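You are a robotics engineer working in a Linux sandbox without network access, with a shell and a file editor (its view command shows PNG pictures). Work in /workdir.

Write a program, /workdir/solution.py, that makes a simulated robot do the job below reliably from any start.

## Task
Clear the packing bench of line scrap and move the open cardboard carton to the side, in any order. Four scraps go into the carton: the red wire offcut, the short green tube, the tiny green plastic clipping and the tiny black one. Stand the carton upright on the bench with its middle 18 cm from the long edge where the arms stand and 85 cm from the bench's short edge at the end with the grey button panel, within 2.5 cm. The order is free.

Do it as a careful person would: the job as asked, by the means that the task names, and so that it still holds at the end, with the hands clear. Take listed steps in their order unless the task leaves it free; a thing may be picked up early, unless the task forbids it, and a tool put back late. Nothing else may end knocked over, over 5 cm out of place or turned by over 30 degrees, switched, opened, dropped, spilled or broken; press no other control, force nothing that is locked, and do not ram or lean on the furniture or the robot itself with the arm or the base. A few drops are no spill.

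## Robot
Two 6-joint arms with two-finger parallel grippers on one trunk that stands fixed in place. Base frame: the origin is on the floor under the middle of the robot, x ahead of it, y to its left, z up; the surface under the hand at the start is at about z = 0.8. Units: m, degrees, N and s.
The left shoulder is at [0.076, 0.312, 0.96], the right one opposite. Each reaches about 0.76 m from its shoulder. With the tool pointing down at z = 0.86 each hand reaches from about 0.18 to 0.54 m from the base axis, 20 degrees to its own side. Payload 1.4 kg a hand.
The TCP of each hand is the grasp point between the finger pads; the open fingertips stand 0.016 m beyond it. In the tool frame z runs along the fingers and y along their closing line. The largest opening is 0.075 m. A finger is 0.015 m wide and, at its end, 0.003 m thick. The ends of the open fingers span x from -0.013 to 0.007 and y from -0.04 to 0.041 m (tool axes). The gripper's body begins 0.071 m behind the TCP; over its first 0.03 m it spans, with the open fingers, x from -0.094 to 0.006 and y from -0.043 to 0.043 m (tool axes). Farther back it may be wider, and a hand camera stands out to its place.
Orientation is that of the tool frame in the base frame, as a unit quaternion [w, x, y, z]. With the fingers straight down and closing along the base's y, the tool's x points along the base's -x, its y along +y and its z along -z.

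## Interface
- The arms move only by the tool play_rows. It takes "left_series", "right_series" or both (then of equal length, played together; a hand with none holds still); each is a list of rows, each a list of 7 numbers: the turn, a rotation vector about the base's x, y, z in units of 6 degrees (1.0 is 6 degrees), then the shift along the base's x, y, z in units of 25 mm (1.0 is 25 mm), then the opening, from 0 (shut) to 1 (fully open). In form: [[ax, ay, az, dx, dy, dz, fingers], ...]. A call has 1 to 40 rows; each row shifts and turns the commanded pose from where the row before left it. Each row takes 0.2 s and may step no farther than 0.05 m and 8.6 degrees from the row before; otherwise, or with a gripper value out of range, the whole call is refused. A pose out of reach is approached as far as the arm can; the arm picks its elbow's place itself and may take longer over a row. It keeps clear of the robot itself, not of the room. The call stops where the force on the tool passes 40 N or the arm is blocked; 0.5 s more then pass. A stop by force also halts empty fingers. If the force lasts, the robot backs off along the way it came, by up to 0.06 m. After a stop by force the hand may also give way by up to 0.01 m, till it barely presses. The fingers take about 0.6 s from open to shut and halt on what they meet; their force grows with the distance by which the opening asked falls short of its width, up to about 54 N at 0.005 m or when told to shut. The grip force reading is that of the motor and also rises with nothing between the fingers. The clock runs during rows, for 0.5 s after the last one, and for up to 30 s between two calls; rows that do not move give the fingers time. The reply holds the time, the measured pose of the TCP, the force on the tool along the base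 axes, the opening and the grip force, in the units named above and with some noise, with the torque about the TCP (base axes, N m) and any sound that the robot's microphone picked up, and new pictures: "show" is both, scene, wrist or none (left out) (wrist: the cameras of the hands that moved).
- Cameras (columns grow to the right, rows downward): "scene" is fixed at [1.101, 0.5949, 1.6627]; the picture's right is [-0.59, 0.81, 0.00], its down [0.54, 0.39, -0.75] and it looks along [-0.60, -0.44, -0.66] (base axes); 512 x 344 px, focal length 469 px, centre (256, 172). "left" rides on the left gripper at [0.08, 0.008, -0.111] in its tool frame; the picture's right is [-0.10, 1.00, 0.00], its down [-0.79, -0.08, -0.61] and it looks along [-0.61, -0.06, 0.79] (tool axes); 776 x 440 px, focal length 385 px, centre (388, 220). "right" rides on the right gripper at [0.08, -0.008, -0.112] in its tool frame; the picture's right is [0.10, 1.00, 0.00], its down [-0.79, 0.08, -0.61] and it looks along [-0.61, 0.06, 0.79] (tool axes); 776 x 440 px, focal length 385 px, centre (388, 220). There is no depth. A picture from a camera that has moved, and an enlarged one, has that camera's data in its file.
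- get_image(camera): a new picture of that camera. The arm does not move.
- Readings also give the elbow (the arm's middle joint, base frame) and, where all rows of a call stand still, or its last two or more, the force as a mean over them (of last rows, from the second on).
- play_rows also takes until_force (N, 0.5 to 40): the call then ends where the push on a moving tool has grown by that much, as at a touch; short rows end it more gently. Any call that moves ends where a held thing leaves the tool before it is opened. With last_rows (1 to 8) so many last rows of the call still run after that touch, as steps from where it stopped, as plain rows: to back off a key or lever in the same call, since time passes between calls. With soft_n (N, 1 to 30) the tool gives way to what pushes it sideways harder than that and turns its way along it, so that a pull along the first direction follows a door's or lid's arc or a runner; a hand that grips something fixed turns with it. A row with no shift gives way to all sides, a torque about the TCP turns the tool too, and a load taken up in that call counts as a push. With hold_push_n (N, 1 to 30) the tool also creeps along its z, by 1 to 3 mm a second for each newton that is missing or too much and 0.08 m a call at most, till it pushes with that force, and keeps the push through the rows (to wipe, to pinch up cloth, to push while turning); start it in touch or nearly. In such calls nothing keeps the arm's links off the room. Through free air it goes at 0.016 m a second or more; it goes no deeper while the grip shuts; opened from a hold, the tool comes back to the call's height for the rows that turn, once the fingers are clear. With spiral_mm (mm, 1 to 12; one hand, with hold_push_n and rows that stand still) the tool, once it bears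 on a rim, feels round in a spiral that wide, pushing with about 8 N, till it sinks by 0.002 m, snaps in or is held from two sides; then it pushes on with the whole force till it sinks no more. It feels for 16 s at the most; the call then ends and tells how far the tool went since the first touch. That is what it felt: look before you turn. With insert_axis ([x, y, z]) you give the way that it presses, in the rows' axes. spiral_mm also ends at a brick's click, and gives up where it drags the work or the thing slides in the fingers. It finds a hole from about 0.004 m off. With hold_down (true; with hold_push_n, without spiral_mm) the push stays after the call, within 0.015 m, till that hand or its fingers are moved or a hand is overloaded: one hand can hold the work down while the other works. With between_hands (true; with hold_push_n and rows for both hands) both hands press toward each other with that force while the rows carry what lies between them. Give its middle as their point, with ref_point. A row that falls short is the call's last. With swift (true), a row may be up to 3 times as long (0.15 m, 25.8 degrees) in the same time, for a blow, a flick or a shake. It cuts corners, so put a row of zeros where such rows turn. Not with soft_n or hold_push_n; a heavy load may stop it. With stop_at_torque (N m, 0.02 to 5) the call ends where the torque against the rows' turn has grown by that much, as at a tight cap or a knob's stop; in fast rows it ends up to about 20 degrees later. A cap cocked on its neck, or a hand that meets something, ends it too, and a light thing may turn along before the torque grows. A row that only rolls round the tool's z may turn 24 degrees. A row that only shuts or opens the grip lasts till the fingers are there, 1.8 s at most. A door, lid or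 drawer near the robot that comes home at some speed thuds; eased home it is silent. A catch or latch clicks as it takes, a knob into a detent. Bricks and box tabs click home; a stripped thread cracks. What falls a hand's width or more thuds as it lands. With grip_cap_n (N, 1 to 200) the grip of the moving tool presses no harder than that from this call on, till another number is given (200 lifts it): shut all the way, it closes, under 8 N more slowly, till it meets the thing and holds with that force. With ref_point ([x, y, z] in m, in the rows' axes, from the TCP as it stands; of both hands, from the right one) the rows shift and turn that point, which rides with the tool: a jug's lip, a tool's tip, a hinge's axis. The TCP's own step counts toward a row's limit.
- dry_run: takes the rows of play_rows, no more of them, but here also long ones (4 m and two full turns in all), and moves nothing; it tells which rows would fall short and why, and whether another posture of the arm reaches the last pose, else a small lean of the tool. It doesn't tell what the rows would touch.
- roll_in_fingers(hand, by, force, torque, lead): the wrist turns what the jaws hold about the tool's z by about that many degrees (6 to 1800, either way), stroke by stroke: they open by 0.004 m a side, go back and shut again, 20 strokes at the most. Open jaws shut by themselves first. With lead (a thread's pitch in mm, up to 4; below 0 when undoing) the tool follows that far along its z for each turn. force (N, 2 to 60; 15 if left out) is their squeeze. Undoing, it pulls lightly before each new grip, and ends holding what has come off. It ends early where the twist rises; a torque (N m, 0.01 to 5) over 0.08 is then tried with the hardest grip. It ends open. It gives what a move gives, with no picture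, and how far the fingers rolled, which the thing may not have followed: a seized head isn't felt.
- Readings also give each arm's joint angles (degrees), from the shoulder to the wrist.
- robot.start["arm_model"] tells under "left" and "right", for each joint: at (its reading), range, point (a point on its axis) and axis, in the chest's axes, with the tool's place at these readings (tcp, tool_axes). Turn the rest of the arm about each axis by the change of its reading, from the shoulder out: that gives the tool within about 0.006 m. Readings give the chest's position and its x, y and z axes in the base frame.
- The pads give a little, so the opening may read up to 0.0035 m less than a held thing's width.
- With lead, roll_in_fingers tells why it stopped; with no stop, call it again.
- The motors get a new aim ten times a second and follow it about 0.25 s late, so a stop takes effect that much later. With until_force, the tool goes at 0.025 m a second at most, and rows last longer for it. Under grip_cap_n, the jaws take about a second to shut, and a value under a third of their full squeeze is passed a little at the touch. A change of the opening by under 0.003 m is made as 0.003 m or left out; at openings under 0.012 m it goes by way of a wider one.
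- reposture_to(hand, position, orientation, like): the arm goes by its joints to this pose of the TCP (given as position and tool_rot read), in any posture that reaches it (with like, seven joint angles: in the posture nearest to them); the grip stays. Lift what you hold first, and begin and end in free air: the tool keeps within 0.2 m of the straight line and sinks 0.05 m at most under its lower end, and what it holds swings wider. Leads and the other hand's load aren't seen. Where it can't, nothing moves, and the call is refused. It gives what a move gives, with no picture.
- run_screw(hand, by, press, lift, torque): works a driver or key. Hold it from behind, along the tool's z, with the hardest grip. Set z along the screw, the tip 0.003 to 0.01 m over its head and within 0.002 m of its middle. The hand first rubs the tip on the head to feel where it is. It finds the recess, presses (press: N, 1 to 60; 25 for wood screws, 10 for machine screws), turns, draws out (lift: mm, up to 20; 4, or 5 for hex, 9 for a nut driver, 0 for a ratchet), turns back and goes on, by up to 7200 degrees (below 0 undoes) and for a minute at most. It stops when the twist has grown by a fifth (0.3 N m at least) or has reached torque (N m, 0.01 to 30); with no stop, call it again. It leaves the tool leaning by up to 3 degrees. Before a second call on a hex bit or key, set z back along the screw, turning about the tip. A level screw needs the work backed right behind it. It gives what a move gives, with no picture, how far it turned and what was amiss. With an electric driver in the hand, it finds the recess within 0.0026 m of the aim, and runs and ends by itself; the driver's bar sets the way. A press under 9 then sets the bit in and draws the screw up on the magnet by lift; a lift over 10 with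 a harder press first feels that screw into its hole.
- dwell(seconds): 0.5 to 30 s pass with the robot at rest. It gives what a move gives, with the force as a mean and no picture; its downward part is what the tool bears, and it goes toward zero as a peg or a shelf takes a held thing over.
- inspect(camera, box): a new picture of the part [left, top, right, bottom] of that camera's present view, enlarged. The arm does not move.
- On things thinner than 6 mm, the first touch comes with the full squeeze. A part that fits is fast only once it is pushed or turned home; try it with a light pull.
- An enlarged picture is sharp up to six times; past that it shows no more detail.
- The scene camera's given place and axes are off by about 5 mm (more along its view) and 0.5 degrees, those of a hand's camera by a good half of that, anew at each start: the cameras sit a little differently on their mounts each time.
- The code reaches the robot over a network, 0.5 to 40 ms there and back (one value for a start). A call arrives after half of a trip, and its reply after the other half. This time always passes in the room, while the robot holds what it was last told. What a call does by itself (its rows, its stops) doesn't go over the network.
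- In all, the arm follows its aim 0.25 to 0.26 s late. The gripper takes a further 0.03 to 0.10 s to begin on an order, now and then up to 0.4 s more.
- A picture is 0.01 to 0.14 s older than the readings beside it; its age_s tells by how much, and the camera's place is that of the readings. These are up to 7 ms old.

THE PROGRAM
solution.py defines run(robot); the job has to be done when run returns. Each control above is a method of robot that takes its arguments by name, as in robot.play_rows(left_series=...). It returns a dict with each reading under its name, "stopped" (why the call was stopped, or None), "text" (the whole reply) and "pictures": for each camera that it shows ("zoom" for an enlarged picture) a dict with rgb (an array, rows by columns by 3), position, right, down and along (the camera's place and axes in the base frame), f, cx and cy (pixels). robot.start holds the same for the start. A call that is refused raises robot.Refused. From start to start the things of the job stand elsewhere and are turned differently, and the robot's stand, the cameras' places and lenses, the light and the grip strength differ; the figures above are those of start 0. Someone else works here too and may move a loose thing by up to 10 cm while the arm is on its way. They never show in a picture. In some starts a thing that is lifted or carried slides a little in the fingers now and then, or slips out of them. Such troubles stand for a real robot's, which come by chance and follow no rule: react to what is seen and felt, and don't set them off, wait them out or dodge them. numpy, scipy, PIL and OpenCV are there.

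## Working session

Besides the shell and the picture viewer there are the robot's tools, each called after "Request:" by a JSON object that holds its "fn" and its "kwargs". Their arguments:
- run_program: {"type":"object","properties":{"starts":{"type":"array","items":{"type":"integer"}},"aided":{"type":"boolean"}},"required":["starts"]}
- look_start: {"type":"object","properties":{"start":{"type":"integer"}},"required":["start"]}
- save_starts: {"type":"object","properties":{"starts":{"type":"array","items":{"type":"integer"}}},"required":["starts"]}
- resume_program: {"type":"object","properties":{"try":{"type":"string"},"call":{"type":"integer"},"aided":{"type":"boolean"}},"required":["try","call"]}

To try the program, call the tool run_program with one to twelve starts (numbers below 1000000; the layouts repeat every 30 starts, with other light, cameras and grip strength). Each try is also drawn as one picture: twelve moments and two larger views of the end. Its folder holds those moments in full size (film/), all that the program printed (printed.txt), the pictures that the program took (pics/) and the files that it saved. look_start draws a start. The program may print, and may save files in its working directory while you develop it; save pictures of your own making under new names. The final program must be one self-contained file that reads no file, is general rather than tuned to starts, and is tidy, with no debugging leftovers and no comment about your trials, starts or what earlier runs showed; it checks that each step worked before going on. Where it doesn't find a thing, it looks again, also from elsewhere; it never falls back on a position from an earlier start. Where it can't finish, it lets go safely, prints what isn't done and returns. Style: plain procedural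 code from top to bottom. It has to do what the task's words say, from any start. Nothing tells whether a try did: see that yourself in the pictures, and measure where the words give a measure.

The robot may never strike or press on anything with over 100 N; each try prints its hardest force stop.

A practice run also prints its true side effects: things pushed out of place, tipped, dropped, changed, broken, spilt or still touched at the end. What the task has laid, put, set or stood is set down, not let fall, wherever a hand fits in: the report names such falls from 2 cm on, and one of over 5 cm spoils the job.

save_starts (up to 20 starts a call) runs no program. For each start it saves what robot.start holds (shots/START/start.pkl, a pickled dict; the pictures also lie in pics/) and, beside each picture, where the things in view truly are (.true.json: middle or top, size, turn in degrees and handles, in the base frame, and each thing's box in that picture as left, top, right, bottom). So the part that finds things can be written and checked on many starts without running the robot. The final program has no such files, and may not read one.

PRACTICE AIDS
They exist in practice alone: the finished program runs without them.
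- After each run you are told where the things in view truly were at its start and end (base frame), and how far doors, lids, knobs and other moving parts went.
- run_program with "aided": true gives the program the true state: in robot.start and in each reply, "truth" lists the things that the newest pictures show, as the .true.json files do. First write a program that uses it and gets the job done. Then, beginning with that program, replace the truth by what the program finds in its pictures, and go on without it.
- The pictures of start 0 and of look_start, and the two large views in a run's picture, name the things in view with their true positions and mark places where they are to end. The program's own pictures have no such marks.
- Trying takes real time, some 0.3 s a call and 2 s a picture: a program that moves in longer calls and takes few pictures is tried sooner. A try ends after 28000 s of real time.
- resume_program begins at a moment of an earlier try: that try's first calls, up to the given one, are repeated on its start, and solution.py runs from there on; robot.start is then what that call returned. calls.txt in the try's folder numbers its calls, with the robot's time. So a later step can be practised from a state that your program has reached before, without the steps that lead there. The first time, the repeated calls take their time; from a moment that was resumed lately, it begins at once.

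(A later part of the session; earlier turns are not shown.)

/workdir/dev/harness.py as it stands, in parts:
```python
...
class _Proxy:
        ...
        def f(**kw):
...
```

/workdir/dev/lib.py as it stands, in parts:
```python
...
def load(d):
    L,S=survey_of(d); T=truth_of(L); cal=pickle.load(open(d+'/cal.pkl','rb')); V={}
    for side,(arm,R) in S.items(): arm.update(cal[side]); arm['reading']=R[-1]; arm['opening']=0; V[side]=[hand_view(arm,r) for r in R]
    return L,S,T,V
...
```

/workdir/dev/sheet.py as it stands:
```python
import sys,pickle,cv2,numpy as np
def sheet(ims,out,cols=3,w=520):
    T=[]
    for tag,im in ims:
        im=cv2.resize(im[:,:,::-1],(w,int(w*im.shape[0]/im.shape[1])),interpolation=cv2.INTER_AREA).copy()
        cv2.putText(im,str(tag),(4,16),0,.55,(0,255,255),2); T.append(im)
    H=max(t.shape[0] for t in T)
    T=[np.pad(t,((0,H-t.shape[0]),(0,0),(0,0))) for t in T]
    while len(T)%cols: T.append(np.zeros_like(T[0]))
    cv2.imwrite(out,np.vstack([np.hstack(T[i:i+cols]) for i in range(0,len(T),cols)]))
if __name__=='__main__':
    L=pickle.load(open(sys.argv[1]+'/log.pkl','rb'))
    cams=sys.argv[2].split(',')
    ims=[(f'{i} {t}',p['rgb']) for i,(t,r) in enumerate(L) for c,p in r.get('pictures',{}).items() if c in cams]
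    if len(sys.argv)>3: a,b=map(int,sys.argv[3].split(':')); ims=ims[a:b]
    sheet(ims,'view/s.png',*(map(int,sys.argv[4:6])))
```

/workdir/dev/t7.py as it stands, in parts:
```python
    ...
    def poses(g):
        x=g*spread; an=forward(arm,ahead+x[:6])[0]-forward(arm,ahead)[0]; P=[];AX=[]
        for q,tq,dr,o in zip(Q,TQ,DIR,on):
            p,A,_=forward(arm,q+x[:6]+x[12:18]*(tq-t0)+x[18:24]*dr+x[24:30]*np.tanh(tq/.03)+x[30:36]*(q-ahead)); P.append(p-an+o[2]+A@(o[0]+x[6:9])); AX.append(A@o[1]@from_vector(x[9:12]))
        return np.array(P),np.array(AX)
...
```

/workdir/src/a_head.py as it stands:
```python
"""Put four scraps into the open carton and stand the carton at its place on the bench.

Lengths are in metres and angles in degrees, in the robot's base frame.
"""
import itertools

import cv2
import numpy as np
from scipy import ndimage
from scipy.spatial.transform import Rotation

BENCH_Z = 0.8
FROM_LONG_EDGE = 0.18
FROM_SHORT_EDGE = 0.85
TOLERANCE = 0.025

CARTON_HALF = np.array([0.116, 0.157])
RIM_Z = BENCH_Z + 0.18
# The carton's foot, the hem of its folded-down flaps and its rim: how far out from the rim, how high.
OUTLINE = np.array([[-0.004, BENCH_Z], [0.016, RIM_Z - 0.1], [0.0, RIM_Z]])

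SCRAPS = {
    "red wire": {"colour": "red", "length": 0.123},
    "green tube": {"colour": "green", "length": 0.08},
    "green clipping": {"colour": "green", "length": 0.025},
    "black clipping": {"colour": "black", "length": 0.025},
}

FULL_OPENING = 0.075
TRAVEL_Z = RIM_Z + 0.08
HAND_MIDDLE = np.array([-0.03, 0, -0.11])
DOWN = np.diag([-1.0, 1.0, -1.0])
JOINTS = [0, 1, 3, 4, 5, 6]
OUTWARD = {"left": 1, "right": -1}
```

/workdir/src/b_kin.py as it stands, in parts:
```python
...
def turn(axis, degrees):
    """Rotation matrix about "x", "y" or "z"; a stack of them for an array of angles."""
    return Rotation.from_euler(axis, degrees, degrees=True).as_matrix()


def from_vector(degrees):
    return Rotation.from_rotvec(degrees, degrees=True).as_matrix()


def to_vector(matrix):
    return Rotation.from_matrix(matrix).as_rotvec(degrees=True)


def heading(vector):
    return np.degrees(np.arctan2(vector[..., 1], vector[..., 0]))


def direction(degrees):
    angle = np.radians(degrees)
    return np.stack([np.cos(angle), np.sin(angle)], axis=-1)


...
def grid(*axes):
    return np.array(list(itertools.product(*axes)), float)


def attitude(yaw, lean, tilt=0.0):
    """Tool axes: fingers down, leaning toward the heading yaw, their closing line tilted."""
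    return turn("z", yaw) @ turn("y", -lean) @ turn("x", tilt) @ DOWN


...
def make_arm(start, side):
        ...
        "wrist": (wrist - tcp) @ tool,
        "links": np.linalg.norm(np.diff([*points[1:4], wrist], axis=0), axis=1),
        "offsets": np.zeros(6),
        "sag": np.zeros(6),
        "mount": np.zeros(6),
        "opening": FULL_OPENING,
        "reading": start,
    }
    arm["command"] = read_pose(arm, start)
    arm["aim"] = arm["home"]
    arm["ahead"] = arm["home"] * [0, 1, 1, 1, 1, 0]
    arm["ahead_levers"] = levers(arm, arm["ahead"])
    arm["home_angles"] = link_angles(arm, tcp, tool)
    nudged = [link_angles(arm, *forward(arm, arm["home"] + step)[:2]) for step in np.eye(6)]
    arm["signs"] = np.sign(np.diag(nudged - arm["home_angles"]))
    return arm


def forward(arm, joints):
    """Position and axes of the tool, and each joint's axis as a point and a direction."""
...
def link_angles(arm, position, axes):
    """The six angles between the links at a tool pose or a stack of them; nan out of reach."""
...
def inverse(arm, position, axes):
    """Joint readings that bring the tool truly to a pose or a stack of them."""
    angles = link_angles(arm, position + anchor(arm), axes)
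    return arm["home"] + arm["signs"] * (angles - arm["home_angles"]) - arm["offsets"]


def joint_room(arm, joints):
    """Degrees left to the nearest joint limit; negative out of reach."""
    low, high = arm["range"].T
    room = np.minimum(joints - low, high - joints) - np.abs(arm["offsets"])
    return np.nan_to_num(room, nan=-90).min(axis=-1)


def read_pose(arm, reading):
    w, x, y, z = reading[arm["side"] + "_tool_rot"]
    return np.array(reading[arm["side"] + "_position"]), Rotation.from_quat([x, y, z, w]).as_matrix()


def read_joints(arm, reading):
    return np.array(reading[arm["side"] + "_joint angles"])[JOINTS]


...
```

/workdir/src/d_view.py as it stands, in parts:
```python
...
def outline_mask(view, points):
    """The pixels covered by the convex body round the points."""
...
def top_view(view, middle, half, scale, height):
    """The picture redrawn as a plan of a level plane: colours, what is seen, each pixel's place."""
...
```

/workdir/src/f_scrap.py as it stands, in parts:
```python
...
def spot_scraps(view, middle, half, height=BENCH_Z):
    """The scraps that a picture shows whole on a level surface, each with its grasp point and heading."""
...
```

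```bash
cd /workdir && python3 - <<'E'
s=open('src/b_kin.py').read()
s=s.replace('''    arm["command"] = read_pose(arm, start)
    arm["aim"] = arm["home"]
''','')
open('src/b_kin.py','w').write(s)
E
cat > src/c_move.py <<'E'


# ---------------------------------------------------------------- moving

def send(robot, arm, steps, **options):
    """Play steps (turn in degrees, shift in metres). Returns why the arm stopped, or None."""
    rows = [[*(step[:3] / 6), *(step[3:] / 0.025), arm["opening"] / FULL_OPENING] for step in np.array(steps, float)]
    for first in range(0, len(rows), 40):
        series = {arm["side"] + "_series": np.array(rows[first:first + 40]).tolist()}
        arm["reading"] = robot.play_rows(**series, **options)
        if arm["reading"]["stopped"]:
            break
    return arm["reading"]["stopped"]


def move(robot, arm, goals, speed=0.04, **options):
    """Run through joint goals, at most speed metres a row. Returns why the arm stopped, or None."""
    steps = []
    position, axes = read_pose(arm, arm["reading"])
    joints = read_joints(arm, arm["reading"])
    for goal in goals:
        way = [forward(arm, between)[:2] for between in np.linspace(joints, goal, 9)]
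        shifts = [np.linalg.norm(b[0] - a[0]) / speed for a, b in zip(way, way[1:])]
        turns = [np.linalg.norm(to_vector(b[1] @ a[1].T)) / min(7.5, 400 * speed) for a, b in zip(way, way[1:])]
        for between in np.linspace(joints, goal, int(8 * max(shifts + turns)) + 2)[1:]:
            next_position, next_axes, _ = forward(arm, between)
            step = np.r_[to_vector(next_axes @ axes.T), next_position - position]
            parts = int(max(np.linalg.norm(step[:3]) / 8.4, np.linalg.norm(step[3:]) / 0.048)) + 1
            steps += [step / parts] * parts
            position, axes = next_position, next_axes
        joints = goal
    return send(robot, arm, steps + [np.zeros(6)], **options)


def shift(robot, arm, offset, speed=0.01, **options):
    """Move the hand in a straight line, without turning it."""
    count = int(np.linalg.norm(offset) / speed) + 1
    return send(robot, arm, [np.r_[0, 0, 0, offset] / count] * count, **options)


def set_fingers(robot, arm, opening, **options):
    """Open or shut the fingers on the spot. Returns the width that they end at."""
    arm["opening"] = opening
    send(robot, arm, np.zeros((4, 6)), **options)
    return finger_width(arm)


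def finger_width(arm):
    return arm["reading"][arm["side"] + "_gripper_width"]


def raised(arm, swing, reach, lean, spin=0.0, tilt=0.0):
    """A pose above the carton's rim, or a stack of them; the angles count toward the arm's own side."""
    sign = OUTWARD[arm["side"]]
    place = arm["points"][0, :2] + np.expand_dims(reach, -1) * direction(sign * swing)
    axes = attitude(sign * swing, lean, sign * tilt) @ turn("z", -sign * spin)
    return np.insert(place, 2, TRAVEL_Z, axis=-1), axes
E
cat > src/h_plan.py <<'E'


# ---------------------------------------------------------------- planning

def in_carton_frame(points, carton):
    return (points[..., :2] - carton[:2]) @ turn("z", carton[2])[:2, :2]


def from_carton_frame(points, carton):
    return points @ turn("z", -carton[2])[:2, :2] + carton[:2]


def carton_gap(points, carton):
    """How far points lie outside the carton's rim, seen from above; negative inside it."""
    beyond = np.abs(in_carton_frame(points, carton)) - CARTON_HALF
    return np.linalg.norm(np.maximum(beyond, 0), axis=-1) + np.minimum(beyond.max(axis=-1), 0)


def hand_balls(opening):
    """Balls (x, y, z, radius; tool frame) that fill the fingers, the gripper and its camera."""
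    lines = [([-0.044, 0, -0.11, 0.036], [-0.044, 0, -0.166, 0.04]), ([0.02, 0, -0.12, 0.012], [0.08, 0, -0.111, 0.022])]
    for sign in (1, -1):
        tip = [0, sign * (opening / 2 + 0.002), 0.008, 0.009]
        lines += [(tip, [x, sign * (opening / 2 + 0.01), -0.055, 0.014]) for x in (-0.004, -0.082)]
        lines += [([-0.075, sign * 0.028, -0.085, 0.024], [-0.012, sign * 0.028, -0.085, 0.024])]
    return np.concatenate([np.linspace(start, end, 3) for start, end in lines])


def clearance(arm, positions, axes, balls, carton):
    """The least gap between the carton's walls and the balls, wrist and forearm, at a stack of poses."""
    swing, rise, bend, nod = link_angles(arm, positions, axes).T[:4]

    def pointing(elevation):
        level, up = direction(elevation).T
        return np.c_[level[:, None] * direction(swing), up]

    wrist = positions + axes @ arm["wrist"]
    knuckle = wrist + arm["links"][2] * pointing(nod + rise - bend + 90)
    links = [wrist + length * pointing(nod + rise - bend) for length in (0.04, 0.075)]
    links += [knuckle - length * pointing(rise - bend) for length in (0, 0.05, 0.1, 0.15)]
    centres = np.concatenate([positions + np.einsum("nij,bj->bni", axes, balls[:, :3]), links])
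    radii = np.r_[balls[:, 3], 0.03, 0.03, 0.045, 0.04, 0.035, 0.035]
    beside = np.maximum(np.abs(carton_gap(centres, carton) - 0.004) - 0.012, 0)
    return (np.hypot(beside, np.maximum(centres[..., 2] - RIM_Z, 0)) - radii[:, None]).min(axis=0)


def rise_from(arm, positions, axes, count=7):
    """Ways straight up from a stack of poses to the travel height.

    The hand leans out and draws in as far as its reach demands. Returns the
    positions, axes and joints of each way, by step; the joints are nan where there is no way.
    """
    outward = np.insert(direction(heading(positions - arm["points"][0])), 2, 0, axis=-1)
    give = np.zeros((len(positions), 1))
    way = []
    for step, height in enumerate(np.linspace(positions[:, 2], TRAVEL_Z, count)):
        places, turned, joints = positions.copy(), axes.copy(), np.zeros((len(positions), 6))
        short = np.arange(len(positions)) if step == 0 else np.flatnonzero(reached)
        reached = np.zeros(len(positions), bool)
        for _ in range(1 if step == 0 else 5):
            if len(short) == 0:
                break
            places[short] = np.c_[positions[short, :2], height[short]] - 0.0015 * give[short] * outward[short]
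            turned[short] = from_vector(give[short] * np.cross(outward[short], [0, 0, 1])) @ axes[short]
            joints[short] = inverse(arm, places[short], turned[short])
            reached[short] = joint_room(arm, joints[short]) > 4
            short = short[~reached[short]]
            give[short] += 3
        way.append((places, turned, np.where(reached[:, None], joints, np.nan)))
    return [np.array(part) for part in zip(*way)]


def best_way(arm, positions, axes, costs, balls, carton):
    """Of the poses, the cheapest that the hand can come down to past the carton's walls; or None."""
    places, turned, joints = rise_from(arm, positions, axes)
    able = np.flatnonzero(np.isfinite(joints).all(axis=(0, 2)))
    if len(able) == 0:
        return None
    gaps = np.min([clearance(arm, p[able], a[able], balls, carton) for p, a in zip(places, turned)], axis=0)
    tight = np.maximum(1 - joint_room(arm, joints[0, able]) / 20, 0)
    costs = costs[able] + 8 * np.maximum(1 - gaps / 0.035, 0) ** 2 + 3 * tight ** 2 + 100 * (gaps < 0.008)
    best = costs.argmin()
    if gaps[best] < 0.008:
        return None
    return {"position": positions[able[best]], "axes": axes[able[best]], "way": joints[:, able[best]],
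            "gap": gaps[best], "cost": costs[best]}


def tip_drop(axes, opening):
    """How far the lowest fingertip lies below the TCP."""
    tips = grid([-0.005, 0.006], [-opening / 2 - 0.003, opening / 2 + 0.003], [0.016])
    return -(axes[..., 2, :] @ tips.T).min(axis=-1)


def plan_grasp(arm, scrap, carton):
    """The way down to a scrap, with the fingers on either side of it and off whatever lies near."""
    short = SCRAPS[scrap["name"]]["length"] < 0.04
    twists = [-15, 0, 15, 90] if short else np.arange(-40, 41, 10)
    flip, twist, lean, tilt = grid([0, 180], twists, np.arange(0, 41, 5), np.arange(-25, 26, 5)).T
    axes = attitude(scrap["heading"] + flip + twist, lean, tilt)
    positions = np.insert(scrap["at"] - 0.012 * axes[:, :2, 2], 2, BENCH_Z + tip_drop(axes, PINCH_OPENING), axis=1)
    costs = np.where(twist == 90, 2.5, (twist / 20) ** 2) + ((lean - 12) / 18) ** 2 + (tilt / 11) ** 2
    if len(scrap["clutter"]):
        tips = [scrap["at"] + sign * (PINCH_OPENING / 2 + 0.004) * axes[:, :2, 1] for sign in (1, -1)]
        room = np.min([np.linalg.norm(tip[:, None] - scrap["clutter"], axis=-1).min(axis=1) for tip in tips], axis=0)
        costs += 5 * np.maximum(1 - room / 0.018, 0) ** 2
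    return best_way(arm, positions, axes, costs, hand_balls(PINCH_OPENING), carton)


def plan_drop(arm, held, carton, taken):
    """The way down to a free spot on the carton's floor; held is the scrap's two ends in the tool frame."""
    swing = heading(carton - arm["points"][0])
    x, y, spin, lean, tilt = grid(np.linspace(-0.03, 0.06, 4), np.linspace(-0.1, 0.1, 9), np.arange(-100, 101, 20),
                                  [5, 15, 25, 35], [-15, 0, 15]).T
    axes = attitude(swing + spin, lean, tilt)
    ends = -(axes[:, 2] @ held.T)
    heights = BENCH_Z + 0.004 + np.maximum(tip_drop(axes, 0.01), ends.max(axis=1) + 0.004)
    spots = np.c_[x, y]
    costs = (np.ptp(ends, axis=1) / 0.018) ** 2 + ((lean - 15) / 25) ** 2 + (tilt / 20) ** 2
    for spot in taken:
        costs += np.maximum(1 - np.linalg.norm(spots - spot, axis=1) / 0.06, 0)
    balls = np.r_[hand_balls(RELEASE_OPENING), np.c_[held, [0.012, 0.012]]]
    return best_way(arm, np.c_[from_carton_frame(spots, carton), heights], axes, costs, balls, carton)
E
python3 - <<'E'
s=open('/workdir/src/a_head.py').read()
s=s.replace('TRAVEL_Z =','PINCH_OPENING = 0.042\nRELEASE_OPENING = 0.03\nTRAVEL_Z =')
open('/workdir/src/a_head.py','w').write(s)
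E
cat > dev/t11.py <<'E'
exec(open('dev/lib.py').read())
import time
st=pickle.load(open('/workdir/shots/0/start.pkl','rb')); a=make_arm(st,'left')
def lt(A): return 'yaw %4d lean %2d tilt %3d'%(heading(-A[:,0]),np.degrees(np.arcsin(-A[2,0])),np.degrees(np.arcsin(A[2,1])))
for L,lean in((.123,15),(.123,32),(.025,15)):
    A=attitude(0,lean); held=np.array([[s*L/2,0,-.009] for s in(1,-1)])@A
    print(L,lean)
    for x in(.38,.43,.48,.53,.58):
        o=[]
        for y in(.25,.2,.15,.1,.05,0,-.05):
            t=time.time(); p=plan_drop(a,held,np.array([x,y,0.]),[]); t=time.time()-t
            o.append('   --    ' if p is None else '%3d/%4.1f '%(p['gap']*1e3,p['cost']))
        print(x,*o,'%.2fs'%t)
E
python3 dev/t11.py
```

```text
0.123 15
0.38  25/ 0.6   36/ 0.6   35/ 0.6   26/ 0.5   29/ 0.2   35/ 0.0   36/ 0.0  0.13s
0.43  25/ 0.6   34/ 0.6   38/ 0.6   25/ 0.6   26/ 0.4   31/ 0.1   33/ 0.0  0.11s
0.48  25/ 0.6   33/ 0.6   36/ 0.6   35/ 0.6   36/ 0.6   27/ 0.4   32/ 0.6  0.08s
0.53  25/ 0.6   25/ 0.6   35/ 0.6   38/ 0.6   35/ 0.6   30/ 0.7   25/ 2.8  0.05s
0.58  25/ 0.6   32/ 0.6   34/ 0.6   27/ 0.9   22/ 1.7   11/ 5.7   12/10.1  0.03s
0.123 32
0.38  31/ 0.8   26/ 1.2   31/ 0.8   38/ 0.9   35/ 0.9   33/ 0.9   32/ 0.8  0.13s
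0.43  32/ 0.8   31/ 0.9   30/ 1.0   31/ 0.8   37/ 0.9   34/ 0.9   33/ 0.9  0.10s
0.48  33/ 0.8   30/ 0.9   41/ 1.2   32/ 0.8   39/ 0.9   36/ 0.9   27/ 1.2  0.08s
0.53  33/ 0.8   29/ 1.0   26/ 1.2   31/ 0.9   32/ 0.8   28/ 1.0   24/ 1.9  0.05s
0.58  32/ 0.8   29/ 0.9   26/ 1.2   36/ 1.2   26/ 1.2   22/ 2.4   11/ 5.1  0.03s
0.025 15
0.38  25/ 0.6   36/ 0.6   35/ 0.2   37/ 0.2   29/ 0.2   35/ 0.0   36/ 0.0  0.14s
0.43  25/ 0.6   28/ 0.5   30/ 0.4   37/ 0.2   37/ 0.2   31/ 0.1   33/ 0.0  0.12s
0.48  25/ 0.6   28/ 0.5   36/ 0.6   36/ 0.2   37/ 0.2   36/ 0.2   32/ 0.6  0.08s
0.53  25/ 0.6   28/ 0.5   35/ 0.6   31/ 0.3   37/ 0.2   29/ 0.4   24/ 1.5  0.06s
0.58  25/ 0.6   32/ 0.6   34/ 0.6   36/ 0.8   29/ 1.0   22/ 2.4   11/ 5.1  0.03s
```

```bash
cd /workdir && cat > dev/t12.py <<'E'
exec(open('dev/lib.py').read())
ims=[]
for d in sys.argv[1:]:
    L,S,T,V=load(d); t=np.r_[T['carton']['centre'][:2],T['carton']['yaw']+90]
    F=[]
    for side in V:
        for v in V[side]:
            for o,z in OUTLINE: pass
            c=np.concatenate([np.insert(from_carton_frame(grid([-1,1],[-1,1])*(CARTON_HALF+o+.003),t),2,z,axis=1) for o,z in OUTLINE])
            v['blind']|=outline_mask(v,c)
            F+=[(f,v) for f in spot_scraps(v,[.52,.4*OUTWARD[side]],[.28,.42]) if f['name']=='black clipping' and f['at'][0]>.325+T['off'][0]]
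    P=np.array([f['at'] for f,v in F]); used=np.zeros(len(P),bool); print(d[9:])
    for i in range(len(P)):
        if used[i]: continue
        g=np.linalg.norm(P-P[i],axis=1)<.02; used|=g
        tr=np.linalg.norm(P[i]-T['black clipping']['centre'][:2])<.02
        print('   ','TRUE ' if tr else '     ',(P[i]-T['off']).round(2),' '.join('%d/%.1f/%d'%(f['length']*1e3,f['thickness']*1e3,f['plain']*100) for (f,v),k in zip(F,g) if k))
        if g.sum()>1: ims.append((d[14:]+('T' if tr else 'F'),top_view(F[i][1],P[i],.05,.001,.804)[0]))
sheet(ims,'view/s.png',9,180)
E
python3 dev/t12.py runs/007_start*
```

```text
start13
          [0.7  0.55] 36/7.2/79 27/10.2/78 25/7.6/70
    TRUE  [ 0.38 -0.39] 25/10.5/100 24/11.9/100 24/11.1/100 24/10.6/100 26/9.7/100 26/9.8/100
          [ 0.72 -0.6 ] 19/9.5/83
start18
          [0.61 0.71] 30/6.1/80 26/6.2/82 32/5.6/94
          [0.7  0.55] 32/6.8/82 29/5.1/80 23/6.1/78 23/8.8/82 31/6.7/79
          [0.79 0.34] 20/6.2/99
          [ 0.78 -0.17] 32/6.0/97
    TRUE  [ 0.49 -0.54] 27/11.3/100 25/12.8/100 24/11.2/100 26/10.6/100 27/10.1/100 27/10.6/100
          [ 0.72 -0.6 ] 19/9.9/79
start2
          [0.69 0.55] 30/5.5/87 26/6.5/78 22/9.9/84 25/7.1/98
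          [0.69 0.45] 23/6.8/85
          [0.7  0.42] 22/5.5/93
    TRUE  [ 0.46 -0.54] 25/11.0/100 25/9.2/100 23/11.7/100 23/11.1/100 23/10.7/100 24/9.4/100
start21
          [0.69 0.55] 35/6.7/82 25/7.7/80 23/8.4/80 33/6.9/83
    TRUE  [ 0.62 -0.37] 26/12.0/100 27/10.3/100 26/10.8/100 24/11.4/100 24/11.4/100 28/9.2/100 27/11.0/100
          [ 0.77 -0.17] 26/7.0/91 20/7.5/91
          [ 0.72 -0.6 ] 20/8.6/85 19/9.4/84
          [ 0.82 -0.74] 37/10.5/74
start24
          [0.7  0.55] 32/5.3/73 23/5.7/72 24/7.8/77 33/5.1/73
          [ 0.79 -0.18] 19/6.7/92 27/7.8/92 23/5.5/92
    TRUE  [ 0.47 -0.46] 27/9.0/100 26/10.0/100 25/10.1/100 24/11.3/100 26/10.9/100 27/9.2/100
          [ 0.73 -0.6 ] 19/10.5/80 19/11.0/76 19/9.3/84
start25
          [0.7  0.55] 37/6.2/79 23/7.4/74 21/6.9/76
    TRUE  [ 0.56 -0.54] 27/11.6/100 26/9.9/100 26/9.2/100 24/13.6/100 25/13.1/100 26/12.3/100
          [ 0.77 -0.16] 19/10.5/95 20/7.4/94
          [ 0.72 -0.6 ] 20/9.9/83
start26
          [0.7  0.55] 33/5.7/81 23/5.8/78 25/8.9/79 20/9.8/81 29/5.5/80
          [0.84 0.33] 28/6.7/82
          [ 0.78 -0.17] 24/10.5/95
    TRUE  [ 0.41 -0.38] 24/12.3/100 25/11.0/100 26/9.6/100 27/9.7/100 26/10.6/100 24/12.0/100
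          [ 0.82 -0.19] 30/5.1/86
          [ 0.82 -0.74] 32/8.6/73
          [ 0.72 -0.6 ] 19/12.1/71 19/10.6/81 20/8.3/80
start28
          [0.69 0.55] 34/5.9/75 26/5.9/74 22/8.9/76 34/5.4/73
          [0.72 0.42] 19/8.1/94 24/6.4/83
          [ 0.78 -0.17] 22/9.2/92 34/8.6/97 22/8.0/83
    TRUE  [ 0.51 -0.46] 26/9.4/100 25/9.1/100 24/9.8/100 25/11.4/100 25/10.1/100
          [ 0.72 -0.6 ] 19/10.9/71
start7
          [0.7  0.54] 37/6.3/80 25/6.2/75 26/8.0/82 22/8.4/77 21/7.1/86 33/6.1/81
          [0.79 0.34] 19/6.8/100
          [ 0.79 -0.17] 21/9.4/95
    TRUE  [ 0.49 -0.46] 27/11.6/100 27/9.6/100 26/9.5/100 25/13.3/100 26/12.2/100
          [ 0.73 -0.6 ] 20/8.6/87
          [ 0.73 -0.86] 25/8.2/100 31/5.4/99 32/5.7/100 22/6.3/93
start9
          [0.7  0.55] 27/7.1/74 29/6.0/77 27/8.1/76 27/10.9/79 26/7.2/73
          [0.61 0.71] 26/5.7/91 28/5.6/93
    TRUE  [ 0.48 -0.37] 27/9.3/100 25/10.4/100 26/9.9/100 27/9.3/100
          [ 0.72 -0.6 ] 19/7.9/84 19/8.6/74 19/9.7/81
```

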